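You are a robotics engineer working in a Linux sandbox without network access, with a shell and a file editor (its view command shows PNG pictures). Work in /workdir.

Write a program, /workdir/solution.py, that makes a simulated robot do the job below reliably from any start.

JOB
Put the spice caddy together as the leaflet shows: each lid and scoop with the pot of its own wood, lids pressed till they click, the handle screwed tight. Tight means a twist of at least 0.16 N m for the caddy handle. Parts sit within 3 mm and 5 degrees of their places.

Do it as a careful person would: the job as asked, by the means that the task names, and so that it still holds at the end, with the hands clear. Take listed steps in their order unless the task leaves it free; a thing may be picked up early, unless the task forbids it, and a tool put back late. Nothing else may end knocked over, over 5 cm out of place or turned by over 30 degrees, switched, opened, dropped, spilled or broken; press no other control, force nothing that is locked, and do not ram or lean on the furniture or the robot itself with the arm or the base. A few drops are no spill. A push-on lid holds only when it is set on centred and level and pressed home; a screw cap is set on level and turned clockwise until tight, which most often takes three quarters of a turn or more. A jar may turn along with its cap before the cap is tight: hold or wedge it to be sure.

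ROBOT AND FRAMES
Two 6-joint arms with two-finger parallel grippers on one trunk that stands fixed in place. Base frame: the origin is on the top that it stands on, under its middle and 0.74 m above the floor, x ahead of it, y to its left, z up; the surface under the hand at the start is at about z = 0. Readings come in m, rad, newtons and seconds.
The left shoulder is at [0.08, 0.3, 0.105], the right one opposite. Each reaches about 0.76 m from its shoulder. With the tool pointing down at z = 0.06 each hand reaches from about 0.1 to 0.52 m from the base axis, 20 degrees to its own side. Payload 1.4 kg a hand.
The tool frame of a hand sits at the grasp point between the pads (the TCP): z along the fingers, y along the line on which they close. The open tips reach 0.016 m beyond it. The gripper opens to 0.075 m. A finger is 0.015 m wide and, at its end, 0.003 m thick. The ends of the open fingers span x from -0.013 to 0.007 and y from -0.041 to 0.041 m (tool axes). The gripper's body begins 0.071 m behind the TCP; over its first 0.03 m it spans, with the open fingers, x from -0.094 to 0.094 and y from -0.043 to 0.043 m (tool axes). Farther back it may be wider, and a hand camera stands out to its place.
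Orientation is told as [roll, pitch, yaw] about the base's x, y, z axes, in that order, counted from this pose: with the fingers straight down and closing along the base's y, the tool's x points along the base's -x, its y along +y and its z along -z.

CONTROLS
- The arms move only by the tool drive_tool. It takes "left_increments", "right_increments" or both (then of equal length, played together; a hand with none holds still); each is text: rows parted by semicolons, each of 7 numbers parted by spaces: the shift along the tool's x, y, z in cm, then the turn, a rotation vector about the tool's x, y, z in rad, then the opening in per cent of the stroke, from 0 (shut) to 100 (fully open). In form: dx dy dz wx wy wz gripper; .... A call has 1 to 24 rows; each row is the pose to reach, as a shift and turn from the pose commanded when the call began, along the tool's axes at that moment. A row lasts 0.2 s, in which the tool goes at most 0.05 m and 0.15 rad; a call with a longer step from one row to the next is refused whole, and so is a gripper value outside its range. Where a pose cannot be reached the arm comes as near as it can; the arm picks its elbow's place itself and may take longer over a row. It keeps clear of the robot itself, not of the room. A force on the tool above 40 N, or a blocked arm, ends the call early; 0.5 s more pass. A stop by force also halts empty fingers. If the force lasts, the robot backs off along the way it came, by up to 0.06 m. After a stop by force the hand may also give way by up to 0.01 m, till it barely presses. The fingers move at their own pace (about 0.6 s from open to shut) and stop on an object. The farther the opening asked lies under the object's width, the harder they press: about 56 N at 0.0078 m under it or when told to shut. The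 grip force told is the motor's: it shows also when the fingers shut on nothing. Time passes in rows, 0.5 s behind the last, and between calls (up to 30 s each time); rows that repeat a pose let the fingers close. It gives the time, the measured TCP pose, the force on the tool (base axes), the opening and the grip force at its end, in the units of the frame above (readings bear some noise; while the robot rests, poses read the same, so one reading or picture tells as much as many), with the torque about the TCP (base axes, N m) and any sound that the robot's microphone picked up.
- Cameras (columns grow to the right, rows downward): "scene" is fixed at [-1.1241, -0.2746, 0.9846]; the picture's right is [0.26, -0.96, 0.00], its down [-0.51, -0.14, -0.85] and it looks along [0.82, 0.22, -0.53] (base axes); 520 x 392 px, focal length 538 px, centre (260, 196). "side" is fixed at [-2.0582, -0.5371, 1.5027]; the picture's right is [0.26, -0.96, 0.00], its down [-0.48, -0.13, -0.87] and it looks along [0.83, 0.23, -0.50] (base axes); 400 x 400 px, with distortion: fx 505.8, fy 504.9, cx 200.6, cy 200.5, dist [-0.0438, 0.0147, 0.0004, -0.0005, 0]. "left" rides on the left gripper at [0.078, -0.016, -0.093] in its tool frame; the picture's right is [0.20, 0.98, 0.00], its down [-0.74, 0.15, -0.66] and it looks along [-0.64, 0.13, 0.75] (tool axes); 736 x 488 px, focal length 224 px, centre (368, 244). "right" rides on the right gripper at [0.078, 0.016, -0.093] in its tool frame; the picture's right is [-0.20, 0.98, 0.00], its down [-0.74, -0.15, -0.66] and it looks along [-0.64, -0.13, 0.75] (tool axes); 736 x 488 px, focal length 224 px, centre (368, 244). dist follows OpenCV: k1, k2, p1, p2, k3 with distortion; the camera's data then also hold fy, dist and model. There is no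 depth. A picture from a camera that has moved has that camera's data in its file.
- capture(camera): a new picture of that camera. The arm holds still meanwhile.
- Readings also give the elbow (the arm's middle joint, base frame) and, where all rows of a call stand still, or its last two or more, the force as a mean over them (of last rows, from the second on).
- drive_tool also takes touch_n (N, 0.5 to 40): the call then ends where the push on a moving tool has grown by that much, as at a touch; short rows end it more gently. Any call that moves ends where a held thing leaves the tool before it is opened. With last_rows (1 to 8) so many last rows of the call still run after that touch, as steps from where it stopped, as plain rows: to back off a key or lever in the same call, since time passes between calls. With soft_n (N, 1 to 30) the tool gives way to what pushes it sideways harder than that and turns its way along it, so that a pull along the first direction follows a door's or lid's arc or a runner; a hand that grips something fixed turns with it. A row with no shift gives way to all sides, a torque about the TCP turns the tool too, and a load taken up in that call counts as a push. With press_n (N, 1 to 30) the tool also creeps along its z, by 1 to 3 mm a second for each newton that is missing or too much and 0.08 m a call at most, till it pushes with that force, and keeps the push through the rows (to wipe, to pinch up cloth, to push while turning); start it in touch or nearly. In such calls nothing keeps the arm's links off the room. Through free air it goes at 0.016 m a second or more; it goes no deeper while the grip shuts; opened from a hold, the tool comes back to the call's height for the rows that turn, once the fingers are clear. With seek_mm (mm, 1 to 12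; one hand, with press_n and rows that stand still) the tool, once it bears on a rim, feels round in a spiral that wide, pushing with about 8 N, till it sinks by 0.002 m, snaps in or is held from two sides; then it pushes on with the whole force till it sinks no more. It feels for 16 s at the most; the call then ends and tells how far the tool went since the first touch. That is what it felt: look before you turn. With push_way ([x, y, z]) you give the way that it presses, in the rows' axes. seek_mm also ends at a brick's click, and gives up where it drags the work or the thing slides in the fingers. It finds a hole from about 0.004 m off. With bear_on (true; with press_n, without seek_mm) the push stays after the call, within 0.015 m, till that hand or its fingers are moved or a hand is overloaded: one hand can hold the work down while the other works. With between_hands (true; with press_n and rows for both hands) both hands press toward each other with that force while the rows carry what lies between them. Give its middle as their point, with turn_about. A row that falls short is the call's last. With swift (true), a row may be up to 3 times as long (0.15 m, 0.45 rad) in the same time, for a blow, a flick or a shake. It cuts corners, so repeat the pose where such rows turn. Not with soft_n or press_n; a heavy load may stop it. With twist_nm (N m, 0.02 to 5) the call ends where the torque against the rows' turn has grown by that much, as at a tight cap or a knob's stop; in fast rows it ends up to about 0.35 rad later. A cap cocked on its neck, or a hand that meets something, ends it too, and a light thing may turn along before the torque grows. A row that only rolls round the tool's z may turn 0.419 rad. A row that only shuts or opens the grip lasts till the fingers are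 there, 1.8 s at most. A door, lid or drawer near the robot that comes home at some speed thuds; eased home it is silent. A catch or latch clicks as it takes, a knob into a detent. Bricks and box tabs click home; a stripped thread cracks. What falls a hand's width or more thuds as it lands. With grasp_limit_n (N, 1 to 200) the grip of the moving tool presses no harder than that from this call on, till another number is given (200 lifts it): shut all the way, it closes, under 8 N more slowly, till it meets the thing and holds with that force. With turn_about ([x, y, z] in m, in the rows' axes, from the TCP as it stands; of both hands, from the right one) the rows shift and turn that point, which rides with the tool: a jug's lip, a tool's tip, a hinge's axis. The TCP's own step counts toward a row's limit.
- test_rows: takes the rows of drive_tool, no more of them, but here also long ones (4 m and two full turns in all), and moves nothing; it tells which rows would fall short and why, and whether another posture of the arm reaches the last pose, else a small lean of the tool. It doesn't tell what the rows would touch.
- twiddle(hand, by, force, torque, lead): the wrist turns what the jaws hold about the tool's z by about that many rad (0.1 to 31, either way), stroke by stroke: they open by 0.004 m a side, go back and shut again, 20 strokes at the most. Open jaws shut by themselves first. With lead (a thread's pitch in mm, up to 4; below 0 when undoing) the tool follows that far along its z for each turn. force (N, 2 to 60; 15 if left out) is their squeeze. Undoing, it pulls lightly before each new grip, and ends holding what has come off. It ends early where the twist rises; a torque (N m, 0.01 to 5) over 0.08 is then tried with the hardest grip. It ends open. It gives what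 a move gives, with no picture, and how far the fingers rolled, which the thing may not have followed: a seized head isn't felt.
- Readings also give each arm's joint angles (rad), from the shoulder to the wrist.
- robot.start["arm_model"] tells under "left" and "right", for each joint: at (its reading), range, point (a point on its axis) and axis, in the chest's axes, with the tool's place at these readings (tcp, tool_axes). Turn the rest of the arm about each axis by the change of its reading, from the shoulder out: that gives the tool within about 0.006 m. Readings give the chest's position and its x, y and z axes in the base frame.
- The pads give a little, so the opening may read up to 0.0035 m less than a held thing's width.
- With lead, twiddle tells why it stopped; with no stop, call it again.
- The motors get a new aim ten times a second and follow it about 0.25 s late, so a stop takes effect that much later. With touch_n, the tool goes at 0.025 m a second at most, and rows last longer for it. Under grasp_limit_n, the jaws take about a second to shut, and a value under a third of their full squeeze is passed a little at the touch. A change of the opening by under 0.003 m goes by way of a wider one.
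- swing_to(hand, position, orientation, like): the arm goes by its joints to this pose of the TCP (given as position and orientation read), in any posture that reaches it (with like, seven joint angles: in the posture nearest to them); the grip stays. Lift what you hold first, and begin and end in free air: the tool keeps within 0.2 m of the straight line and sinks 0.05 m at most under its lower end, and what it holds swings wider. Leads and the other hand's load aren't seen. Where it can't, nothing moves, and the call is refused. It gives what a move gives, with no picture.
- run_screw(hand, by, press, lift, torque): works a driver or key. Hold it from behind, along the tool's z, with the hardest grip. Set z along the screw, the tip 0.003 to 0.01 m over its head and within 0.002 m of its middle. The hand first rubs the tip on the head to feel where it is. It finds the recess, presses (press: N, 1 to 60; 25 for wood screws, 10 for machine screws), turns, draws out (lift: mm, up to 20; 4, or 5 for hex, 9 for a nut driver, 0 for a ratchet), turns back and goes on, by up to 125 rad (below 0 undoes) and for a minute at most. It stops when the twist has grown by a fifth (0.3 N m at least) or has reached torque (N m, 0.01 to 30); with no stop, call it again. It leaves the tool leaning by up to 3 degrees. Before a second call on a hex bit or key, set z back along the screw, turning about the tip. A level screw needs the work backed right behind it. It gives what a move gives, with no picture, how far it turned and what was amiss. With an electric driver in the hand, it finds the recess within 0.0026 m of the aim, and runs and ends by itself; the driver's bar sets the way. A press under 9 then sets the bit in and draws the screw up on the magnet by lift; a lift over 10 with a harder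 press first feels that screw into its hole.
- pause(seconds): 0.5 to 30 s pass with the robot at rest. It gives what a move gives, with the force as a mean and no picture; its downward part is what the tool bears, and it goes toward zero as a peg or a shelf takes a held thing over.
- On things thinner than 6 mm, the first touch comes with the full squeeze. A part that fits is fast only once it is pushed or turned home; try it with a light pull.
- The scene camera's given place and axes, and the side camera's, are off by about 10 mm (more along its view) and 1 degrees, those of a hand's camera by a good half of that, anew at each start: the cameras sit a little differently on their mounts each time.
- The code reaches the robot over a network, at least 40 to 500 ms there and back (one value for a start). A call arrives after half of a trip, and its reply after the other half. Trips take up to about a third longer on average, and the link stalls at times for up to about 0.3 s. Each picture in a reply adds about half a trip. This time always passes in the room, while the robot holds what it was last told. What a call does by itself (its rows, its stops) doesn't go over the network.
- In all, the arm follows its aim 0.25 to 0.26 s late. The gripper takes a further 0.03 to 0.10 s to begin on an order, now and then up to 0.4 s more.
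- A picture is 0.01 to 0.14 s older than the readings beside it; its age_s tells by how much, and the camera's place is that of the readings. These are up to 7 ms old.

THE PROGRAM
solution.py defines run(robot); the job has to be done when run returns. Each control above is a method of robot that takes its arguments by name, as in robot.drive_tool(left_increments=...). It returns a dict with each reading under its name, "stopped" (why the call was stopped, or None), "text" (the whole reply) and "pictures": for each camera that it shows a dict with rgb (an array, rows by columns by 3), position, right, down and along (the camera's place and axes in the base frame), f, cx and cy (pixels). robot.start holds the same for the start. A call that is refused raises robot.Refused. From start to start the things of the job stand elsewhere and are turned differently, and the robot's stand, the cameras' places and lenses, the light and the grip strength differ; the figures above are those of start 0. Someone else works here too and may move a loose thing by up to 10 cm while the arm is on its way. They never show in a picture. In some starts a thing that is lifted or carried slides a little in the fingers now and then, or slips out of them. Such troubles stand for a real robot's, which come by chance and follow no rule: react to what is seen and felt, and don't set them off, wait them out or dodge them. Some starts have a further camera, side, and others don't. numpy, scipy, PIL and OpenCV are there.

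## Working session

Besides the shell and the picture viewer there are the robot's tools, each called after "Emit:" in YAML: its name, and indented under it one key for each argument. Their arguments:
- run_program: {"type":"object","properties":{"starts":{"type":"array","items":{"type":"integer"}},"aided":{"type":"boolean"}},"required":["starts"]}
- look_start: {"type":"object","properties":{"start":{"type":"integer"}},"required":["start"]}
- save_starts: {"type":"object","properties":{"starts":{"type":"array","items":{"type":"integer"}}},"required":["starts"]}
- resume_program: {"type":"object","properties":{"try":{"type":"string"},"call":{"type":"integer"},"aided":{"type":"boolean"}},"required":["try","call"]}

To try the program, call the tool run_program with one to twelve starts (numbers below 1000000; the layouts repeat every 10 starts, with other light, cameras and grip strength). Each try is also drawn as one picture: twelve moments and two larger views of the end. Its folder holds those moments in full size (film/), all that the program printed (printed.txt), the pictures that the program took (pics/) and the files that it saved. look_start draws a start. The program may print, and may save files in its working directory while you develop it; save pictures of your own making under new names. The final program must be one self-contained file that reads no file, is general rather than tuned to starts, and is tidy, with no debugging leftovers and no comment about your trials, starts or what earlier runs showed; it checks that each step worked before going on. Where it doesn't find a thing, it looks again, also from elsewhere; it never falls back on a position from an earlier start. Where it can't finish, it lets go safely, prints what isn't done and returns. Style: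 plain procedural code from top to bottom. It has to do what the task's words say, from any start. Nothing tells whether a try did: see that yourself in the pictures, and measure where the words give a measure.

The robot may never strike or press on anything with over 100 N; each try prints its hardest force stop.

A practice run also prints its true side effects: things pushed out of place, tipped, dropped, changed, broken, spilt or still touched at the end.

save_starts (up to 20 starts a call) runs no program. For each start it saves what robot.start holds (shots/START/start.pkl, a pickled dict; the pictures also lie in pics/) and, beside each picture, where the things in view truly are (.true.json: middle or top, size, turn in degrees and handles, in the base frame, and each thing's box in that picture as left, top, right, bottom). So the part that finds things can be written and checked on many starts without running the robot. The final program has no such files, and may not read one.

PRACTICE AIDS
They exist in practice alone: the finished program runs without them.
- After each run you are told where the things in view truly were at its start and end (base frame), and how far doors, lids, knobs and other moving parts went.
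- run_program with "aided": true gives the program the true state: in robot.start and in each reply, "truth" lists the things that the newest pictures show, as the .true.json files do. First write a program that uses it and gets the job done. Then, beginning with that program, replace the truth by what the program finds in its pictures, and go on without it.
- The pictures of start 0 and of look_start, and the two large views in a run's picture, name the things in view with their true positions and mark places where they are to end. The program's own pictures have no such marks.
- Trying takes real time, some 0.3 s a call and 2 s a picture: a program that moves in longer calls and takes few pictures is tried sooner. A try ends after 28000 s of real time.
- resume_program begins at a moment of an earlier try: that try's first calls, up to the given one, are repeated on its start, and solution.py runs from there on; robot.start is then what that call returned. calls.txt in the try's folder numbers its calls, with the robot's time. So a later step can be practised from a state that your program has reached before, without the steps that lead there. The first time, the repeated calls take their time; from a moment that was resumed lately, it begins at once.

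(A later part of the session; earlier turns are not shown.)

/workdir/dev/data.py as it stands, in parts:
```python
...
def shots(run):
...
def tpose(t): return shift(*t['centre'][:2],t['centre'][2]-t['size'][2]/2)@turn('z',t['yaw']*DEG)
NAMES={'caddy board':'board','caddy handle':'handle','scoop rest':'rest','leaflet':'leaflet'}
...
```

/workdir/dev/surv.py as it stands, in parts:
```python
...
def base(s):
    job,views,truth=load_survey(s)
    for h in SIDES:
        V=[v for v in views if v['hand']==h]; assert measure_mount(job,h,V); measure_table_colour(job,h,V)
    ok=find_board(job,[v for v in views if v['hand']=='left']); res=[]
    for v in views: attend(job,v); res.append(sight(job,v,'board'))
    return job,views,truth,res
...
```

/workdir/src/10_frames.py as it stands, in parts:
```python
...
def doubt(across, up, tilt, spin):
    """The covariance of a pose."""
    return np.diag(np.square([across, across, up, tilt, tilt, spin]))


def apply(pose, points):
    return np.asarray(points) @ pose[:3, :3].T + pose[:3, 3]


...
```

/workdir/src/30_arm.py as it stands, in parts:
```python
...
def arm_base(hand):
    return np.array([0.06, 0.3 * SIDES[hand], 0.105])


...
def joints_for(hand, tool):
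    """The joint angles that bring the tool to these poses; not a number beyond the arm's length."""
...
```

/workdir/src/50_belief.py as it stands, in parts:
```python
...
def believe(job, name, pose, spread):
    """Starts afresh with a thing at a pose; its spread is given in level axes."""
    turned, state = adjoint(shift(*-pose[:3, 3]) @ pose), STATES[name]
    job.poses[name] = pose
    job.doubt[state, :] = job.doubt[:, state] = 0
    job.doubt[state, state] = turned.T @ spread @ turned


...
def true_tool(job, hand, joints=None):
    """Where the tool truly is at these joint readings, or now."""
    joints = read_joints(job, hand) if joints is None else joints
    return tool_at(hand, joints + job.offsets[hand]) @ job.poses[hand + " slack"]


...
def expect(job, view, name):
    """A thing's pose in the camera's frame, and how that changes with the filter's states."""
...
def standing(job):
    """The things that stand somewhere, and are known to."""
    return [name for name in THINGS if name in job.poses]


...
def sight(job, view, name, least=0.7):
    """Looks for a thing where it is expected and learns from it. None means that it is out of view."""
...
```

```bash
cd /workdir; cat src/60_find.py dev/core.py dev/rec.py dev/surv.py dev/surv2.py dev/data.py
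```

```text
# ---------------------------------------------------------------- finding things anew

CELL = 5 * MM
CELLS = np.stack(np.meshgrid(np.arange(-0.3, 1.0, CELL), np.arange(-0.6, 0.95, CELL), indexing="ij"), axis=-1)


def ground_pixels(job, view, height):
    """The pixels at which the table's cells show, raised to a height, and how well each is seen."""
    points = apply(inv(camera_of(job, view)), np.dstack([CELLS, np.full(CELLS.shape[:2], height)]))
    pixels = project(view, points)
    blind = silhouette(view, view["fingers"], inv(job.mounts[view["hand"]])).astype(np.float32)
    seen = inside_picture(view, pixels) & (sample(cv2.dilate(blind, np.ones((7, 7))), pixels) < 0.5)
    return pixels, seen / dot(points, points) ** 2


def from_above(job, views, paint, height=0.0):
    """A map of the table, painted with a measure taken of each picture; zero where nothing is seen."""
    total, weights = 0.0, 1e-9
    for view in views:
        pixels, weight = ground_pixels(job, view, height)
        total, weights = total + weight * sample(paint(job, view), pixels), weights + weight
    return (total / weights).astype(np.float32)


def measure_table_colour(job, hand, views):
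    middle = (np.abs(CELLS - [0.3, 0]) < [0.2, 0.3]).all(axis=-1)
    colours = []
    for view in views:
        pixels, weight = ground_pixels(job, view, 0.0)
        colours.append(sample(view["rgb"], pixels)[middle & (weight > 0)])
    colours = np.concatenate(colours) + 4
    warmth = colours[:, 0] / colours[:, 2]
    job.table_colour[hand] = np.median(colours[warmth <= np.median(warmth)], axis=0)


def tints(job, view):
    """How much lighter, warmer and redder than the table each pixel is."""
    colours = np.log((cv2.GaussianBlur(view["rgb"], (0, 0), 0.7) + 4) / job.table_colour[view["hand"]])
    red, green, blue = np.moveaxis(colours.astype(np.float32), -1, 0)
    return green, red - blue, red - green


def ramp(values, low, high):
    return np.clip((values - low) / (high - low), 0, 1)


def woodenness(job, view):
    return 2 * ramp(tints(job, view)[1], 0.3, 0.5) - 1


def oakness(job, view):
    light, warm, _ = tints(job, view)
    return 2 * ramp(warm, 0.55, 0.8) * ramp(light, -0.7, -0.4) - 1


def dark_woodenness(job, view):
    light, warm, _ = tints(job, view)
    return 2 * ramp(warm, 0.3, 0.5) * ramp(light, -0.2, -0.5) - 1


def tableness(job, view):
    light, warm, red = tints(job, view)
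    return 2 * ramp(np.abs(warm), 0.25, 0.15) * ramp(np.abs(red), 0.16, 0.1) * ramp(np.abs(light + 0.2), 0.75, 0.6) - 1


def paperness(job, view):
    light, warm, _ = tints(job, view)
    return ramp(light, 0.15, 0.4) * ramp(warm, 0.65, 0.5) * ramp(warm, 0.1, 0.2) - np.maximum(tableness(job, view), 0)


def match_flat(chart, patches, yaws, count):
    """The poses at which a pattern of oblongs (x, y, half length, half width, worth) suits a map best."""
    x, y = np.meshgrid(*[np.arange(-55, 56) * CELL] * 2, indexing="ij")
    scores = []
    for yaw in yaws:
        u, v = x * np.cos(yaw) + y * np.sin(yaw), y * np.cos(yaw) - x * np.sin(yaw)
        pattern = sum(worth * ramp(np.abs(u - px), a + CELL / 2, a - CELL / 2) * ramp(np.abs(v - py), b + CELL / 2, b - CELL / 2)
                      for px, py, a, b, worth in np.array(patches) * [MM, MM, MM, MM, 1])
        scores.append(cv2.filter2D(chart, -1, pattern.astype(np.float32), borderType=cv2.BORDER_CONSTANT))
    scores, which, poses = np.max(scores, axis=0), np.argmax(scores, axis=0), []
    for _ in range(count):
        cell = np.unravel_index(np.argmax(scores), scores.shape)
        poses.append(shift(*CELLS[cell]) @ turn("z", yaws[which[cell]]))
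        scores[norm(CELLS - CELLS[cell], axis=-1) < 0.05] = -np.inf
    return poses


def adopt(job, views, name, poses, spread, least=0.7):
    """Tries a thing at several poses, and keeps the one that the pictures bear out best."""
    trials = []
    for pose in poses:
        believe(job, name, pose, spread)
        for view in views:
            guess, slopes = expect(job, view, name)
            seen = fit(view, job.shapes[name], guess, slopes @ job.doubt @ slopes.T + SHAPE_DOUBT,
                       in_the_way(job, view, name), (16, 12, 8, 5, 3, 2, 2))
            if seen["support"] >= least:
                trials.append((seen["count"] * seen["support"] ** 4, pose, view, seen))
    job.poses.pop(name, None)
    if trials:
        _, pose, view, seen = max(trials, key=lambda trial: trial[0])
        believe(job, name, pose, spread)
        attend(job, view)
        learn(job, view, name, seen)
    return bool(trials)


def on_table(across, spin=1e-4):
    return doubt(across, 0.3 * MM, 0.2 * DEG, spin)


def find_board(job, views):
    chart = from_above(job, views, oakness, BOARD_TOP * MM)
    poses = match_flat(chart, [(0, 0, 125, 85, 2), (0, 0, 150, 110, -1)], np.arange(0, 180, 4) * DEG, 2)
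    return adopt(job, views, "board", [pose @ turn("z", half) for pose in poses for half in (0, np.pi)],
                 on_table(0.02, 6 * DEG))


def find_table(job, views):
    """Maps the bare table, and the extent of its top."""
    job.bare = from_above(job, views, tableness) > 0.5
    _, labels, stats, _ = cv2.connectedComponentsWithStats(cv2.erode(job.bare.astype(np.uint8), np.ones((3, 3))))
    outline = cv2.convexHull(cv2.findNonZero((labels == 1 + np.argmax(stats[1:, cv2.CC_STAT_AREA])).astype(np.uint8)))
    job.table = cv2.fillConvexPoly(np.zeros(labels.shape, np.uint8), outline, 1) > 0


def cell_of(points):
    index = np.rint((np.asarray(points)[..., :2] - CELLS[0, 0]) / CELL).astype(int)
    return tuple(np.moveaxis(np.clip(index, 0, np.array(CELLS.shape[:2]) - 1), -1, 0))


def find_leaflet(job, views):
    patches = [(0, -86, 210, 10, 1), (0, -106, 210, 10, -1), (-230, -86, 20, 10, -1), (230, -86, 20, 10, -1)]
    poses = match_flat(from_above(job, views, paperness), patches, np.arange(-180, 0, 2) * DEG, 3)
    return adopt(job, views, "leaflet", poses, doubt(0.01, 1 * MM, 0.5 * DEG, 2 * DEG), 0.6)


def find_rest(job, views):
    chart = np.where(job.table, from_above(job, views, woodenness, 10 * MM), -1).astype(np.float32)
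    chart = np.minimum(chart, -from_above(job, views, oakness, 10 * MM))
    patches = [(0, y, 105, 7, 2) for y in (-19, 19)] + [(0, 0, 115, 38, -0.7)]
    return adopt(job, views, "rest", match_flat(chart, patches, np.arange(0, 180, 3) * DEG, 2), on_table(5 * MM, 2 * DEG), 0.6)


def wood_of(kind, light, red):
    """The wood that has this tint in a part of this kind."""
    light = light + (0.62 if kind == "pot" else 0.0)
    tones = {"ash": (0.45, 0.26), "cherry": (-0.15, 0.6), "walnut": (-0.48, 0.38)}
    return min(tones, key=lambda wood: np.hypot((light - tones[wood][0]) / 0.2, (red - tones[wood][1]) / 0.06))


def resting_poses(name):
    """The ways in which a part may stand or lie on a level face."""
    return [np.eye(4)] if SHAPES[name]["round"] else list(turn("z", np.arange(24) * 15 * DEG))


def unexplained(job, view):
    """How wooden each pixel is; zero where a known thing or the hand shows."""
    wood = woodenness(job, view)
    for form, pose, _ in in_the_way(job, view):
        covered = cv2.dilate(silhouette(view, form, pose).astype(np.uint8), np.ones((5, 5))) > 0
        wood[covered & (tints(job, view)[0] < -0.25 if form.get("kind") == "rest" else True)] = 0
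    return wood


def ground_under(job, view, pixels, height):
    """The points at a height that show at these pixels."""
    camera = camera_of(job, view)
    rays = np.c_[(pixels - view["centre"]) / view["f"], np.ones(len(pixels))] @ camera[:3, :3].T
    return camera[:3, 3] + rays * (height - camera[2, 3]) / np.minimum(rays[:, 2:], -1e-3)


def blobs(job, view, wood):
    """Patches of wood on the table that may be parts: their distance, their place and their pixels."""
    mask = cv2.morphologyEx((wood > 0.3).astype(np.uint8), cv2.MORPH_OPEN, np.ones((3, 3)))
    _, labels, stats, _ = cv2.connectedComponentsWithStats(mask)
    found, camera = [], camera_of(job, view)[:3, 3]
    for label in np.nonzero(stats[1:, cv2.CC_STAT_AREA] >= 40)[0] + 1:
        pixels = np.argwhere(labels == label)[:, ::-1]
        points = ground_under(job, view, pixels, 10 * MM)
        distances = norm(points - camera, axis=1)
        foot = points[distances <= np.percentile(distances, 30)].mean(axis=0)
        area = len(pixels) * (norm(foot - camera) / view["f"]) ** 2
        if job.table[cell_of(foot)] and 1e-4 < area < 0.03:
            found.append({"distance": norm(foot - camera), "foot": foot, "pixels": pixels, "view": view})
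    return found


def lay_over(job, blob, wood, form, poses):
    """Slides a shape at each of these poses over a blob; gives the poses that suit it best."""
    view, pixels = blob["view"], blob["pixels"]
    back, gap = inv(camera_of(job, view)), max(1.5, 3 * MM * view["f"] / blob["distance"])
    spots = np.stack(np.meshgrid(*[np.arange(low - 2 * gap, high + 2 * gap, max(gap, (high - low) / 25))
                                   for low, high in zip(pixels.min(axis=0), pixels.max(axis=0))]), axis=-1).reshape(-1, 2)
    middle, results = np.concatenate([piece["points"] for piece in form["pieces"]]), []
    middle = (middle.min(axis=0) + middle.max(axis=0)) / 2
    for pose in poses:
        centre = apply(pose, middle)
        moves = ground_under(job, view, np.vstack([pixels.mean(axis=0), spots]), centre[2]) - centre
        edges = visible_edges(view, form, back @ shift(*moves[0]) @ pose, ())
        use = np.nonzero(~edges["lit"])[0]
        use = use[::1 + len(use) // 70]
        if len(use) > 10:
            outline = project(view, apply(back, apply(pose, edges["at"][use]) + moves[:, None]))
            across = gap * edges["outward"][use]
            scores = (sample(wood, outline - across) - sample(wood, outline + across)) @ edges["weight"][use]
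            results.append((scores.max() / edges["weight"][use].sum() / 2, shift(*moves[np.argmax(scores)]) @ pose))
    return [pose for score, pose in sorted(results, key=lambda result: -result[0])[:3] if score > 0.3]


def rest_doubt(job, pose, across, spin):
    """The doubt of a pose on the table; a part that touches the scoop rest may lean on it."""
    if "rest" in job.poses and (np.abs((inv(job.poses["rest"]) @ pose)[:2, 3]) < [0.135, 0.055]).all():
        return doubt(across, 8 * MM, 15 * DEG, spin)
    return on_table(across, spin)


def try_part(job, blob, wood, name):
    """How well a part explains a blob, at the pose that does so best."""
    view, form, best = blob["view"], SHAPES[name], {"score": 0.0}
    back, others = inv(camera_of(job, view)), in_the_way(job, view)
    light, _, red = tints(job, view)
    for pose in lay_over(job, blob, wood, form, resting_poses(name)):
        believe(job, name, pose, rest_doubt(job, pose, 0.01, 1e-4 if form["round"] else 12 * DEG))
        guess, slopes = expect(job, view, name)
        seen = fit(view, form, guess, slopes @ job.doubt @ slopes.T + SHAPE_DOUBT, others, (6, 4, 3, 3, 2, 2))
        del job.poses[name]
        covered = silhouette(view, form, seen["pose"])
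        inner = (cv2.erode(covered.astype(np.uint8), np.ones((3, 3))) > 0) & (wood != 0)
        if seen["count"] < 15 or inner.sum() < 20 or seen["strain"] > 5:
            continue
        if name != "handle" and not name.startswith(wood_of(form["kind"], np.median(light[inner]), np.median(red[inner]))):
            continue
        around = cv2.dilate(covered.astype(np.uint8), np.ones((9, 9))) > cv2.dilate(covered.astype(np.uint8), np.ones((3, 3)))
        score = seen["support"] * np.mean(wood[inner] > 0) * (1 - np.mean(wood[around] > 0) / 2)
        if score > best["score"]:
            best = {"score": score, "name": name, "pose": pose, "seen": seen}
    return best


def find_parts(job, views, names, least):
    """Looks for these parts wherever the pictures show wood that nothing known explains."""
    woods = [unexplained(job, view) for view in views]
    found = [dict(blob, wood=wood) for view, wood in zip(views, woods) for blob in blobs(job, view, wood)]
    for blob in sorted(found, key=lambda blob: blob["distance"]):
        missing, view = [name for name in names if name not in job.poses], blob["view"]
        wood = unexplained(job, view)
        if not missing or np.mean(wood[tuple(blob["pixels"][:, ::-1].T)] > 0) < 0.4:
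            continue
        attend(job, view)
        best = max((try_part(job, blob, wood, name) for name in missing), key=lambda trial: trial["score"])
        if best["score"] >= least:
            name, pose = best["name"], best["pose"]
            believe(job, name, pose, rest_doubt(job, pose, 0.01, 1e-4 if SHAPES[name]["round"] else 12 * DEG))
            learn(job, view, name, best["seen"])
            note("found", name, round(best["score"], 2), round(blob["distance"], 2))
        else:
            note("blob", blob["foot"][:2].round(2), round(blob["distance"], 2), best.get("name"), round(best["score"], 2))
import glob
NOTES=[]
def note(*a): NOTES.append(' '.join(str(x) for x in a))
for _f in sorted(glob.glob('/workdir/src/[0-9]*.py')): exec(compile(open(_f).read(),_f,'exec'))
np.set_printoptions(precision=4,suppress=True,linewidth=170,legacy='1.25')
import pickle,json,numpy as np,cv2
class Rec:
    "dev-only proxy that logs calls and replies"
    def __init__(s,robot):
        s._r=robot; s.start=robot.start; s.Refused=robot.Refused; s.f=open('log.pkl','wb'); s.n=0; s.truth={}; s.put('start',{},robot.start)
    def put(s,name,kw,r):
        r=dict(r)
        for t in r.get('truth') or []: s.truth[t['name']]=t
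        if r.get('pictures'): r['pictures']={c:{**p,'rgb':cv2.imencode('.png',p['rgb'],[cv2.IMWRITE_PNG_COMPRESSION,1])[1]} for c,p in r['pictures'].items()}
        pickle.dump((name,kw,r),s.f); s.f.flush()
    def __getattr__(s,name):
        def call(**kw):
            r=getattr(s._r,name)(**kw); s.n+=1; s.put(name,kw,r); return r
        return call
def load(run,pics=True):
    import glob
    f=open(glob.glob(f'/workdir/runs/{run}*')[0]+'/log.pkl','rb'); out=[]
    while True:
        try: name,kw,r=pickle.load(f)
        except (EOFError,pickle.UnpicklingError): return out
        if r.get('pictures') and pics: r['pictures']={c:{**p,'rgb':cv2.imdecode(p['rgb'],1)} for c,p in r['pictures'].items()}
        out.append((name,kw,r))
from data import *
import time,sys
class R: pass
def load_survey(s):
    S=shots(f'006_start{s}'); r=R(); r.start=S[0]['state']; job=new_job(r); views=[]
    for x in S:
        job.reply=x['state']
        if x['state'][x['hand']+'_opening']>.07: views.append(make_view(job,x['hand'],x['pic']))
    truth={NAMES[n]:t for n,t in S[-1]['truth'].items() if n in NAMES}
    return job,views,truth
def err(job,truth,n):
    t=truth[n]; P=job.poses[n]; c=apply(P,[0,0,t['size'][2]/2])
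    return ((c-t['centre'])*1000).round(1), round((np.degrees(yaw_of(P))-t['yaw']+180)%360-180,1)
def base(s):
    job,views,truth=load_survey(s)
    for h in SIDES:
        V=[v for v in views if v['hand']==h]; assert measure_mount(job,h,V); measure_table_colour(job,h,V)
    ok=find_board(job,[v for v in views if v['hand']=='left']); res=[]
    for v in views: attend(job,v); res.append(sight(job,v,'board'))
    return job,views,truth,res
if __name__=='__main__':
    ims=[]
    for s in range(20,30):
        t0=time.time(); job,views,truth,res=base(s)
        print(s,''.join({None:'.',True:'+',False:'-'}[r if r is None else bool(r)] for r in res),err(job,truth,'board'),*[(job.offsets[h]/DEG).round(1) for h in SIDES],round(time.time()-t0,1))
        if s in(20,24,29): ims+=[np.dstack([(127+127*from_above(job,views,p,z)[::-1,::-1]).clip(0,255).astype(np.uint8)]*3) for p,z in((paperness,0),(dark_woodenness,.012),(tableness,0),(woodenness,.012))]
    sheet(ims,4,scale=1.5)
from surv import *
def full(s,verbose=False):
    job,views,truth,res=base(s); find_table(job,views); ok=[find_leaflet(job,views),find_rest(job,views)]
    for least in (.8,.6): find_parts(job,views,list(PLACES),least)
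    tab={n:'' for n in standing(job)}
    for v in views:
        attend(job,v)
        for n in standing(job):
            r=sight(job,v,n); tab[n]+='.' if r is None else '+' if r else '-'
    return job,views,truth,tab
if __name__=='__main__':
  for s in map(int,sys.argv[1:]):
    t0=time.time(); NOTES.clear(); job,views,truth,tab=full(s)
    print(s,*[(job.offsets[h]/DEG).round(1) for h in SIDES],round(time.time()-t0,1),'missing',[n for n in THINGS if n not in job.poses])
    if len(sys.argv)<4:
        print('; '.join(NOTES))
        for n in standing(job):
            if n in truth: print('   %-13s'%n,tab[n],*err(job,truth,n),round(tilt_of(job.poses[n])/DEG),truth[n]['tilt'])
    else: print('    ',' '.join('%.0f'%norm(err(job,truth,n)[0]) for n in standing(job) if n in truth),'|',' '.join(x.split()[-2] for x in NOTES if 'found' in x))
from core import *
from rec import load
from view import sheet
def shots(run):
    "hand pictures with the last readings and the truth known so far"
    out=[]; last=None; truth={}
    for k,(name,kw,r) in enumerate(load(run)):
        for t in r.get('truth') or []: truth[t['name']]=t
        if 'left_position' in r: last=r
        if name=='capture' or name=='start':
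            for h,p in r['pictures'].items():
                if h in SIDES: out.append(dict(hand=h,pic=p,state=last,truth=dict(truth),call=k,seen=r.get('truth')))
    return out
def tpose(t): return shift(*t['centre'][:2],t['centre'][2]-t['size'][2]/2)@turn('z',t['yaw']*DEG)
NAMES={'caddy board':'board','caddy handle':'handle','scoop rest':'rest','leaflet':'leaflet'}
for w in ('ash','cherry','walnut'): NAMES.update({w+' spice pot':w+' pot',w+' pot lid':w+' lid',w+' spice scoop':w+' scoop'})
```

```bash
cd /workdir; cat dev/view.py dev/bundle.py; ls start0/pics shots/0 shots/0/pics; cat shots/0/pics/*scene*.true.json | head -80
```

```text
import sys,pickle,cv2,numpy as np
def caps(run):
    log=pickle.load(open(f'/workdir/runs/{run}/log.pkl','rb'))
    return [r for t,r in log if t=='cap']
def sheet(ims,cols,name='m0',scale=1.0):
    ims=[cv2.resize(i,None,fx=scale,fy=scale,interpolation=cv2.INTER_CUBIC if scale>1 else cv2.INTER_AREA) if scale!=1 else i for i in ims]
    h=max(i.shape[0] for i in ims); w=max(i.shape[1] for i in ims)
    rows=-(-len(ims)//cols); out=np.zeros((h*rows,w*cols,3),np.uint8)
    for k,i in enumerate(ims):
        y,x=k//cols*h,k%cols*w; out[y:y+i.shape[0],x:x+i.shape[1]]=i
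        cv2.putText(out,str(k),(x+4,y+18),0,.6,(255,255,0),2)
    cv2.imwrite(f'/workdir/pics/{name}.png',out[:,:,::-1])
def up(r): 
    im=r['pictures'][r['cam']]['rgb']; return im[::-1,::-1].copy() if r['cam'] in('left','right') else im
def camR(p): return np.array([p['right'],p['down'],p['along']]).T
def proj(p,X):
    c=(np.asarray(X,float)-p['position'])@camR(p); return c[...,:2]/c[...,2:]*p['f']+[p['cx'],p['cy']]
def rect(p,O,U,V,ur,vr,res=.0005):
    "resample the picture on a plane"
    u=np.arange(ur[0],ur[1],res); v=np.arange(vr[1],vr[0],-res)
    X=np.asarray(O)+u[None,:,None]*np.asarray(U)+v[:,None,None]*np.asarray(V)
    px=(proj(p,X)-.5).astype(np.float32)
    return cv2.remap(p['rgb'],px[...,0],px[...,1],cv2.INTER_CUBIC)
def grid(im,ur,vr,res=.0005,step=.01,lab=2):
    im=im.copy(); o=im.copy()
    for k in range(int(np.ceil(ur[0]/step)),int(ur[1]/step)+1):
        x=int(round((k*step-ur[0])/res)); cv2.line(o,(x,0),(x,im.shape[0]),(0,255,0) if k else (255,0,0),1)
    for k in range(int(np.ceil(vr[0]/step)),int(vr[1]/step)+1):
        y=int(round((vr[1]-k*step)/res)); cv2.line(o,(0,y),(im.shape[1],y),(0,255,0) if k else (255,0,0),1)
    im=cv2.addWeighted(im,.75,o,.25,0)
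    for k in range(int(np.ceil(ur[0]/step)),int(ur[1]/step)+1):
        if k%lab==0: cv2.putText(im,'%g'%round(k*step*1000),(int((k*step-ur[0])/res)-10,im.shape[0]-4),0,.4,(255,255,0),1)
    for k in range(int(np.ceil(vr[0]/step)),int(vr[1]/step)+1):
        if k%lab==0: cv2.putText(im,'%g'%round(k*step*1000),(2,int((vr[1]-k*step)/res)+4),0,.4,(255,255,0),1)
    return im
def zoom(im,x0,x1,y0,y1,s=4,gamma=1,step=10):
    "crop with pixel-index grid labels"
    c=(255*(im[y0:y1,x0:x1]/255.)**gamma).astype(np.uint8)
    c=cv2.resize(c,None,fx=s,fy=s,interpolation=cv2.INTER_CUBIC); o=c.copy()
    for x in range(-(-x0//step)*step,x1,step): cv2.line(o,(int((x-x0+.5)*s),0),(int((x-x0+.5)*s),9999),(0,255,0),1)
    for y in range(-(-y0//step)*step,y1,step): cv2.line(o,(0,int((y-y0+.5)*s)),(9999,int((y-y0+.5)*s)),(0,255,0),1)
    c=cv2.addWeighted(c,.85,o,.15,0)
    for x in range(-(-x0//step)*step,x1,step):
        if x%(2*step)==0: cv2.putText(c,str(x),(int((x-x0)*s)-10,c.shape[0]-4),0,.4,(255,255,0),1)
    for y in range(-(-y0//step)*step,y1,step):
        if y%(2*step)==0: cv2.putText(c,str(y),(2,int((y-y0)*s)+6),0,.4,(255,255,0),1)
    return c
from data import *
from scipy.spatial import cKDTree
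def mkview(p): return dict(rgb=p['rgb'].astype(np.float32),f=p['f'],centre=np.array([p['cx'],p['cy']])-.5)
def camT(p):
    T=shift(*p['position']); u,_,v=np.linalg.svd(np.array([p['right'],p['down'],p['along']]).T); T[:3,:3]=u@v; return T
def overlay(v,form,pose,others=(),s=5,pad=12):
    e=visible_edges(v,form,pose,others); u=e['pixels']
    x0,y0=np.maximum(u.min(0).astype(int)-pad,0); x1,y1=u.max(0).astype(int)+pad
    im=cv2.resize((255*(v['rgb'][y0:y1,x0:x1]/255).clip(0,1)**.7).astype(np.uint8),None,fx=s,fy=s,interpolation=cv2.INTER_CUBIC)
    for q,l in zip((u-[x0,y0]+.5)*s-.5,e['lit']): cv2.circle(im,(int(q[0]*16),int(q[1]*16)),16,(255,0,255) if l else (0,255,0),-1,cv2.LINE_AA,4)
    return im[::-1,::-1].copy()
def bundle(make,g,groups,spread,reaches=(3,2,2,2),ps=1.0,fixed=(),low={}):
    "groups: dict(guess,pose,obs=[(view,arg,others)]); joint linearised solve for shape and poses"
    keys=[k for k in g if k not in fixed]; g0=dict(g); Pr=np.diag(1/np.array(spread)**2)
    for reach in reaches:
        A=np.eye(len(keys))/ps**2; b=np.array([(g0[k]-g[k])/ps**2 for k in keys]); forms={}; back=[]; res=[]
        for G in groups:
            pose=G['pose']; Hp=Pr.copy(); bp=-Pr@to_vector(inv(G['guess'])@pose); Hs=0
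            for v,arg,oth in G['obs']:
                if arg not in forms: forms[arg]=[make(arg,g)]+[make(arg,{**g,k:g[k]+.002}) for k in keys]
                F=forms[arg]; e=visible_edges(v,F[0],pose,oth); off,st=find_steps(v,e,reach); w=e['weight']*np.clip((st-3)/12,0,1)/(1+(off/(.25*reach))**2); res+=list(np.abs(off[st>5]))
                def d(X,P): return dot(project(v,apply(P,X))-e['pixels'],e['outward'])
                Jp=np.array([d(e['at'],pose@to_pose(np.eye(6)[i]*1e-5))/1e-5 for i in range(6)]).T; Js=[]
                for f in F[1:]:
                    if len(f['edges']['at'])==len(F[0]['edges']['at']): x=d(f['edges']['at'][e['index']],pose)/.002
                    else: x=d(f['edges']['at'][cKDTree(f['edges']['at']).query(e['at'])[1]],pose)/.002
                    Js.append(np.where(np.abs(x)<8,x,0))
                Js=np.array(Js).T
                Hp+=Jp.T@(Jp*w[:,None]); Hs=Hs+Js.T@(Jp*w[:,None]); bp+=Jp.T@(w*off); A+=Js.T@(Js*w[:,None]); b+=Js.T@(w*off)
            K=Hs@inv(Hp); A-=K@Hs.T; b-=K@bp; back.append((Hp,Hs,bp))
        dx=np.linalg.solve(A,b)
        for k,x in zip(keys,dx): g[k]=max(low.get(k,-1e9),round(float(g[k]+x),2))
        for G,(Hp,Hs,bp) in zip(groups,back): G['pose']=G['pose']@to_pose(np.linalg.solve(Hp,bp-Hs.T@dx))
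        print(reach,round(float(np.median(res)),3),end='; ')
    print(); print(g); print('sd',dict(zip(keys,np.sqrt(np.diag(inv(A))).round(2).tolist())))
    return g
shots/0:
pics
start.pkl

shots/0/pics:
000_left.json
000_left.png
000_left.true.json
000_right.json
000_right.png
000_right.true.json
000_scene.json
000_scene.png
000_scene.true.json
000_side.json
000_side.png
000_side.true.json

start0/pics:
000_left.json
000_left.png
000_right.json
000_right.png
000_scene.json
000_scene.png
000_side.json
000_side.png
{"time_s": 0.0, "things": [{"name": "caddy board", "centre": [0.321, 0.187, 0.017], "size": [0.25, 0.169, 0.034], "yaw": 35.0, "tilt": 0, "foot_top_z": [0.0, 0.034], "box": [204, 183, 274, 235]}, {"name": "ash spice pot", "centre": [0.747, 0.225, 0.025], "size": [0.056, 0.056, 0.05], "yaw": 57.0, "tilt": 0, "foot_top_z": [0.0, 0.05], "box": [259, 138, 266, 155]}, {"name": "ash spice scoop", "centre": [0.139, -0.11, 0.021], "size": [0.069, 0.03, 0.014], "yaw": 76.0, "tilt": 0, "foot_top_z": [0.014, 0.028], "box": [305, 243, 328, 256]}, {"name": "cherry spice pot", "centre": [0.604, 0.258, 0.025], "size": [0.051, 0.051, 0.05], "yaw": 50.0, "tilt": 0, "foot_top_z": [0.0, 0.05], "box": [234, 153, 248, 171]}, {"name": "cherry spice scoop", "centre": [0.134, 0.094, 0.007], "size": [0.069, 0.03, 0.014], "yaw": 5.0, "tilt": 0, "foot_top_z": [0.0, 0.014], "box": [245, 236, 255, 253]}, {"name": "walnut spice pot", "centre": [0.513, 0.339, 0.025], "size": [0.046, 0.046, 0.05], "yaw": -159.0, "tilt": 0, "foot_top_z": [0.0, 0.05], "box": [207, 163, 220, 180]}, {"name": "walnut spice scoop", "centre": [0.248, -0.056, 0.014], "size": [0.069, 0.03, 0.014], "yaw": -103.0, "tilt": 30, "foot_top_z": [-0.007, 0.035], "box": [295, 223, 316, 234]}, {"name": "ash pot lid", "centre":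 [0.301, -0.2, 0.016], "size": [0.056, 0.056, 0.032], "yaw": -40.0, "tilt": 0, "foot_top_z": [0.0, 0.032], "box": [344, 219, 362, 233]}, {"name": "cherry pot lid", "centre": [0.492, 0.119, 0.016], "size": [0.051, 0.051, 0.032], "yaw": -145.0, "tilt": 0, "foot_top_z": [0.0, 0.032], "box": [265, 178, 277, 190]}, {"name": "walnut pot lid", "centre": [-0.037, -0.131, 0.016], "size": [0.046, 0.046, 0.032], "yaw": 59.0, "tilt": 0, "foot_top_z": [0.0, 0.032], "box": [304, 285, 322, 300]}, {"name": "caddy handle", "centre": [0.778, 0.316, 0.056], "size": [0.032, 0.032, 0.112], "yaw": 139.0, "tilt": 0, "foot_top_z": [0.0, 0.112], "box": [235, 121, 243, 148]}, {"name": "scoop rest", "centre": [0.187, -0.065, 0.007], "size": [0.21, 0.051, 0.014], "yaw": -131.0, "tilt": 0, "foot_top_z": [0.0, 0.014], "box": [278, 222, 334, 264]}, {"name": "leaflet", "centre": [0.571, -0.075, 0.133], "size": [0.42, 0.193, 0.265], "yaw": -134.0, "tilt": 0, "foot_top_z": [0.0, 0.265], "box": [274, 93, 381, 217]}]}
```

View /workdir/start0/pics/000_scene.png

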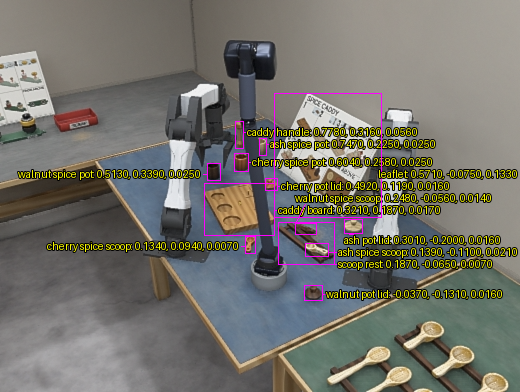

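```bash
cd /workdir/dev; export OMP_NUM_THREADS=1 OPENBLAS_NUM_THREADS=1; cat > lay2.py <<'E'
from data import *
for s in range(20,30):
    S=shots(f'006_start{s}'); T={NAMES[n]:t for n,t in S[-1]['truth'].items() if n in NAMES}
    b=tpose(T['board']); 
    def rb(p,h): d=np.array(p[:2])-arm_base(h)[:2]; return '%.2f/%d'%(norm(d),np.degrees(np.arctan2(d[1],d[0])))
    print(s,'board',T['board']['centre'][:2],T['board']['yaw'],'stud L',rb(apply(b,[0,-.0075,0]),'left'),'R',rb(apply(b,[0,-.0075,0]),'right'))
    print('    '+'; '.join('%s L%s R%s%s'%(n[0]+n.split()[-1][:3],rb(t['centre'],'left'),rb(t['centre'],'right'),' z%.0f t%d'%(t['centre'][2]*1000,t['tilt']) if 'scoop' in n and t['centre'][2]>.009 else '') for n,t in T.items() if n in PLACES))
E
python lay2.py; cat layouts.py | head -30
```

```text
20 board [0.321, 0.187] 35.0 stud L 0.29/-24 R 0.55/61
    apot L0.69/-6 R0.86/37; asco L0.42/-79 R0.21/67 z21 t0; cpot L0.55/-4 R0.78/45; csco L0.22/-70 R0.40/79; wpot L0.45/4 R0.78/54; wsco L0.40/-62 R0.31/52 z14 t30; alid L0.56/-64 R0.26/22; clid L0.47/-22 R0.60/44; wlid L0.44/-102 R0.19/119; hhan L0.72/1 R0.95/40
21 board [0.357, 0.199] -91.0 stud L 0.31/-19 R 0.58/59
    apot L0.30/24 R0.78/69; asco L0.34/-71 R0.30/68; cpot L0.21/61 R0.79/82; csco L0.60/-67 R0.23/11; wpot L0.37/64 R0.94/80; wsco L0.23/-45 R0.46/69; alid L0.62/-35 R0.56/25; clid L0.43/-41 R0.45/44; wlid L0.71/-53 R0.43/4; hhan L0.41/36 R0.90/68
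22 board [0.253, 0.122] 153.0 stud L 0.26/-41 R 0.47/65
    apot L0.36/35 R0.86/70; asco L0.58/-77 R0.13/16; cpot L0.26/9 R0.69/68; csco L0.52/-77 R0.15/39; wpot L0.40/7 R0.76/59; wsco L0.74/-54 R0.43/0; alid L0.70/-65 R0.29/-8; clid L0.52/-41 R0.47/33; wlid L0.61/-50 R0.41/18; hhan L0.27/41 R0.81/75
23 board [0.458, 0.194] -68.0 stud L 0.41/-15 R 0.63/51
    apot L0.62/3 R0.89/46; asco L0.43/-68 R0.26/50; cpot L0.67/-6 R0.85/37; csco L0.44/-49 R0.39/43; wpot L0.44/19 R0.85/61; wsco L0.25/-41 R0.47/66; alid L0.43/-98 R0.19/109; clid L0.21/-79 R0.39/84; wlid L0.53/-68 R0.23/29; hhan L0.56/19 R0.95/55
24 board [0.378, 0.251] -88.0 stud L 0.31/-9 R 0.63/60
    apot L0.36/27 R0.83/67; asco L0.68/-54 R0.40/6; cpot L0.52/25 R0.95/60; csco L0.24/-50 R0.44/69; wpot L0.17/-21 R0.56/73; wsco L0.56/-57 R0.32/22; alid L0.59/-49 R0.41/21; clid L0.47/-39 R0.47/39; wlid L0.38/-87 R0.22/86; hhan L0.23/34 R0.76/75
25 board [0.383, 0.206] 102.0 stud L 0.34/-15 R 0.61/56
    apot L0.33/48 R0.88/75; asco L0.65/-56 R0.36/9; cpot L0.20/37 R0.74/77; csco L0.36/-52 R0.38/55; wpot L0.48/21 R0.90/60; wsco L0.54/-75 R0.16/29; alid L0.33/-71 R0.31/70; clid L0.48/-38 R0.48/39; wlid L0.54/-47 R0.41/28; hhan L0.17/4 R0.64/74
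26 board [0.266, 0.211] -21.0 stud L 0.22/-25 R 0.54/68
    apot L0.31/37 R0.83/72; asco L0.35/-80 R0.26/76; cpot L0.42/35 R0.91/68; csco L0.43/-79 R0.19/64; wpot L0.24/23 R0.73/72; wsco L0.31/-64 R0.35/67; alid L0.67/-65 R0.28/-3; clid L0.54/-56 R0.33/26; wlid L0.61/-47 R0.44/19; hhan L0.22/61 R0.80/82
27 board [0.332, 0.231] -93.0 stud L 0.27/-14 R 0.59/63
    apot L0.49/53 R1.03/73; asco L0.66/-48 R0.45/13; cpot L0.41/18 R0.83/61; csco L0.29/-64 R0.36/69; wpot L0.24/31 R0.75/74; alid L0.62/-34 R0.57/25; clid L0.24/-57 R0.42/72; wlid L0.42/-40 R0.46/45; hhan L0.12/-32 R0.54/79; wsco L0.50/-74 R0.18/40
28 board [0.392, 0.144] -142.0 stud L 0.36/-24 R 0.56/53
    apot L0.62/4 R0.90/46; asco L0.45/-54 R0.35/41; cpot L0.34/14 R0.76/64; csco L0.55/-68 R0.22/23; wpot L0.51/-4 R0.76/47; wsco L0.41/-85 R0.19/80 z17 t20; alid L0.16/-97 R0.44/92; clid L0.42/-66 R0.27/51; wlid L0.21/-11 R0.59/70; hhan L0.50/23 R0.92/60
29 board [0.239, 0.179] 94.0 stud L 0.22/-32 R 0.51/68
    apot L0.22/41 R0.76/77; asco L0.73/-60 R0.36/-4; cpot L0.50/11 R0.85/55; csco L0.68/-68 R0.25/-6; wpot L0.36/4 R0.73/60; wsco L0.47/-74 R0.20/49; alid L0.35/-73 R0.28/70; clid L0.42/-31 R0.52/47; wlid L0.51/-57 R0.33/31; hhan L0.47/21 R0.89/60
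import json,glob,numpy as np,cv2
from view import sheet
def layout(s):
    d={}
    for f in glob.glob(f'/workdir/shots/{s}/**/*.true.json',recursive=True):
        j=json.load(open(f))
        for t in (j if isinstance(j,list) else j.get('things',[])): d[t['name']]=t
    return d
if __name__=='__main__':
    ims=[]
    for s in range(10):
        d={**layout(s+10),**layout(s)}
        im=np.full((400,480,3),230,np.uint8); P=lambda x,y:(int(280-y*380),int(340-x*380))
        for c in ((0,0,.055),(.06,.3,.06),(.06,-.3,.06)): cv2.circle(im,P(*c[:2]),int(c[2]*380),(0,0,0),1)
        for y in (.3,-.3): cv2.circle(im,P(.06,y),int(.44*380),(160,160,160),1)
        for n,t in d.items():
            x,y,_=t['centre']; a=np.radians(t.get('yaw',0)); sx,sy=np.array(t['size'][:2])/2
            col=(200,180,60) if 'ash' in n else (220,60,30) if 'cherry' in n else (60,30,0) if 'walnut' in n else (0,100,200)
            if 'pot' in n or 'handle' in n: cv2.circle(im,P(x,y),int(sx*380),col,-1 if 'lid' not in n else 2)
            else:
                R=np.array([[np.cos(a),-np.sin(a)],[np.sin(a),np.cos(a)]]); q=np.array([[sx,sy],[-sx,sy],[-sx,-sy],[sx,-sy]])@R.T+[x,y]
                cv2.polylines(im,[np.array([P(*p) for p in q])],True,col,1); cv2.line(im,P(x,y),P(*(R@[sx,0]+[x,y])),col,2)
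                if 'board' in n:
                    for k in (-1,0,1): cv2.circle(im,P(*(R@[k*.08,.046]+[x,y])),9,col,1)
        ims.append(im); print(s,len(d),sorted(set(n for n in d if not any(k in n for k in('pot','scoop','caddy','leaflet')))))
    sheet(ims,4,'m0')
```

```bash
cd /workdir/dev; export OMP_NUM_THREADS=1 OPENBLAS_NUM_THREADS=1; cat > cal1.py <<'E'
from surv import *
import core
def run(s):
    job,views,truth,res=base(s)
    for n,t in truth.items():
        if n=='leaflet' or t['tilt'] or ('scoop' in n and t['centre'][2]>.009): continue
        believe(job,n,tpose(t),doubt(.3*MM,.1*MM,.05*DEG,(1e-4 if SHAPES[n]['round'] else .3*DEG)))
    off=dict(job.offsets)
    for h in SIDES: job.doubt[STATES[h],:]=0; job.doubt[:,STATES[h]]=0
    out=[]
    for v in views:
        h=v['hand']; believe(job,h+' slack',np.eye(4),doubt(8*MM,8*MM,1.5*DEG,1.5*DEG)); r=''
        names=sorted(standing(job),key=lambda n:(n not in('board','rest'),n!='board',norm(expect(job,v,n)[0][:3,3])))
        ok=0
        for n in names:
            if 'scoop' in n: continue
            x=sight(job,v,n,.7); r+='.' if x is None else '+' if x else '-'; ok+=bool(x)
        T=true_tool(job,h,v['joints']); q=joints_for(h,T); sd=np.sqrt(np.diag(job.doubt)[STATES[h+' slack']])
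        print(s,h[0],r,(v['joints']/DEG).round(),((q-v['joints'])/DEG).round(1),'sd',(sd[:3].max()*1000).round(1),(sd[3:].max()/DEG).round(2))
        out.append((h,v['joints'],T,job.doubt[STATES[h+' slack'],STATES[h+' slack']].copy(),ok))
    print('  ekf',*[(off[h]/DEG).round(1) for h in SIDES])
    return out
import pickle
R_={s:run(s) for s in (26,21,29)}
pickle.dump(R_,open('cal1.pkl','wb'))
E
time python cal1.py
```

```text
26 r ..+++.... [ 0. 25. 74. 81. 90.  1.] [ 0.5  4.9 -6.5  6.1 -0.3 -4. ] sd 0.6 0.25
26 l +.++.+... [ 1. 25. 77. 79. 90.  1.] [ 0.5 -0.4  0.2 -0.2  0.3 -1. ] sd 0.3 0.13
26 l .....+... [-71. -18.  78.  84.  90.  -1.] [-1.6  0.6 -0.8  0.8 -1.6 -3. ] sd 4.9 1.02
26 l ....++... [-15. -17.  77.  85.  90.   0.] [-0.3 -0.3 -0.   0.3 -0.1 -1.3] sd 2.1 0.36
26 l ++....-+- [ 45. -17.  77.  85.  90.   0.] [ 0.9  0.2 -0.4  0.4  1.2 -0.8] sd 1.3 0.2
26 l ++.....+. [ 84. -17. 102.  85.  90.  -0.] [ 1.3  0.4  0.2 -0.1  1.7 -0.1] sd 0.8 0.15
26 l ++++++-+. [ 11. -17. 103.  85.  91.   0.] [ 1.  -0.5  0.2 -0.   0.7 -0.5] sd 0.4 0.08
26 l ..++++... [-65. -18. 102.  85.  90.  -0.] [-0.5 -0.4  0.5  0.2 -0.6 -1.8] sd 0.6 0.17
26 r ..+-+.... [  0. -18.  79.  85.  90.  -0.] [ 6.9  2.8 -2.8  4.8  5.4  1.4] sd 3.9 0.76
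26 r ++.+++++. [ 56. -17.  77.  85.  92.   1.] [-2.9  1.6  1.   2.2 -0.8 -7.4] sd 0.8 0.12
26 r ++.+-.... [ 95. -17. 102.  85.  90.  -0.] [-4.8  1.2  1.   3.4 -0.2 -9.2] sd 1.0 0.17
26 r ++-+++.++ [ 20. -18. 103.  85.  90.  -2.] [ 0.2  3.  -1.3  2.6  0.2 -4.5] sd 0.6 0.1
  ekf [ 2.3  0.1 -0.4  0.6  0.6 -0.9] [-1.1  0.8  0.5  4.  -0.1 -4.2]
21 r ..+.+.... [ 0. 26. 74. 82. 90.  0.] [ 0.4 -1.3  0.7 -0.   0.6  2.7] sd 2.4 0.7
21 l +.+.++.+. [ 1. 25. 74. 82. 90.  1.] [-0.3  1.1 -1.5  1.5 -1.3 -2.1] sd 0.3 0.1
21 l ....++... [-71. -17.  78.  85.  90.  -1.] [-0.2  0.6 -0.2  1.7 -1.8 -1.1] sd 2.2 0.39
21 l +..+++.+. [-15. -17.  76.  85.  90.  -0.] [-0.7 -0.2  0.6  0.6 -1.7 -2.1] sd 1.1 0.22
21 l ++..-..-+ [ 44. -17.  77.  85.  90.   0.] [ 0.   0.1  0.5  0.9 -0.3 -2.1] sd 0.9 0.15
21 l ++..+..+. [ 85. -17. 103.  85.  90.  -0.] [-0.9  0.6  0.3  1.2 -0.4 -2.5] sd 0.8 0.11
21 l ++++-++.+ [ 11. -17. 103.  85.  91.   0.] [-0.3  0.3 -0.   0.6 -1.1 -2.2] sd 0.3 0.09
21 l +.+-+-... [-65. -17. 102.  85.  90.   0.] [ 2.  -0.   1.2 -0.  -0.6  0.1] sd 0.8 0.24
21 r ..+.+.... [  0. -17.  78.  85.  90.  -0.] [ 1.3 -0.5 -1.1  1.1  1.1  2.9] sd 5.1 0.84
21 r +++----+- [ 55. -18.  77.  85.  90.   0.] [ 2.7 -0.  -1.3  1.2  2.2  3.9] sd 1.4 0.19
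21 r +++.+.-.. [ 94. -17. 101.  85.  90.  -0.] [ 2.   1.3 -1.8  1.   0.7  4.2] sd 1.1 0.13
21 r ++++-+... [ 21. -16. 103.  84.  90.   1.] [ 0.6 -1.3  0.1  0.3  0.4  2.5] sd 0.7 0.14
  ekf [-0.6  0.2 -0.2  1.6 -1.  -1.8] [ 0.3 -0.2 -0.5  0.4 -0.2  1.5]
29 r .++...... [ 0. 26. 74. 82. 90.  1.] [-0.8  1.6 -2.1  2.6 -1.7 -2.7] sd 1.7 0.52
29 l +.+++.-.. [-37.   6.  97.  76.  90. -36.] [-0.4  1.  -0.7  0.8 -2.4 -1.5] sd 0.4 0.11
29 l ....+.... [-70. -18.  78.  85.  90.  -0.] [-1.1  1.4 -1.8  2.2 -2.5 -1.6] sd 6.3 0.99
29 l ...+..++. [-15. -17.  77.  85.  90.   0.] [-1.3  0.7 -0.9  1.4 -2.3 -2. ] sd 2.1 0.34
29 l ++-.-++.+ [ 45. -17.  77.  85.  90.   0.] [-0.3 -0.2  0.6  0.6 -0.6 -1.6] sd 1.0 0.18
29 l ++-..-... [ 85. -17. 102.  85.  90.  -0.] [-0.6  0.5  0.3  1.1 -0.4 -1.6] sd 0.8 0.17
29 l +++++-+.+ [ 10. -17. 103.  85.  91.   0.] [-0.6  0.3 -0.1  0.5 -1.2 -1.7] sd 0.4 0.09
29 l ..+++..+. [-64. -17. 103.  85.  90.   1.] [-0.6  0.5  0.3  0.5 -2.5 -1.5] sd 0.7 0.13
29 r ..+.+.... [  0. -18.  79.  84.  90.  -0.] [-0.2  0.7  0.1  1.5 -1.1 -2.8] sd 5.4 0.68
29 r ++++-++++ [ 55. -17.  77.  85.  91.   0.] [-1.4  0.8  0.7  1.2 -0.9 -4.4] sd 0.8 0.12
29 r ++-++.... [ 95. -17. 102.  85.  90.  -0.] [-2.   1.   0.8  1.6 -0.2 -4.6] sd 1.1 0.17
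29 r ++++++..+ [ 21. -18. 104.  85.  91.  -1.] [-0.3  1.1 -0.1  1.  -0.8 -3.3] sd 0.5 0.09
  ekf [ 0.4  0.7 -0.4  1.5 -1.3 -1.2] [-0.6  0.3  0.5  2.3 -0.9 -3. ]
real	0m27.170s
user	0m23.057s
sys	0m3.307s
```

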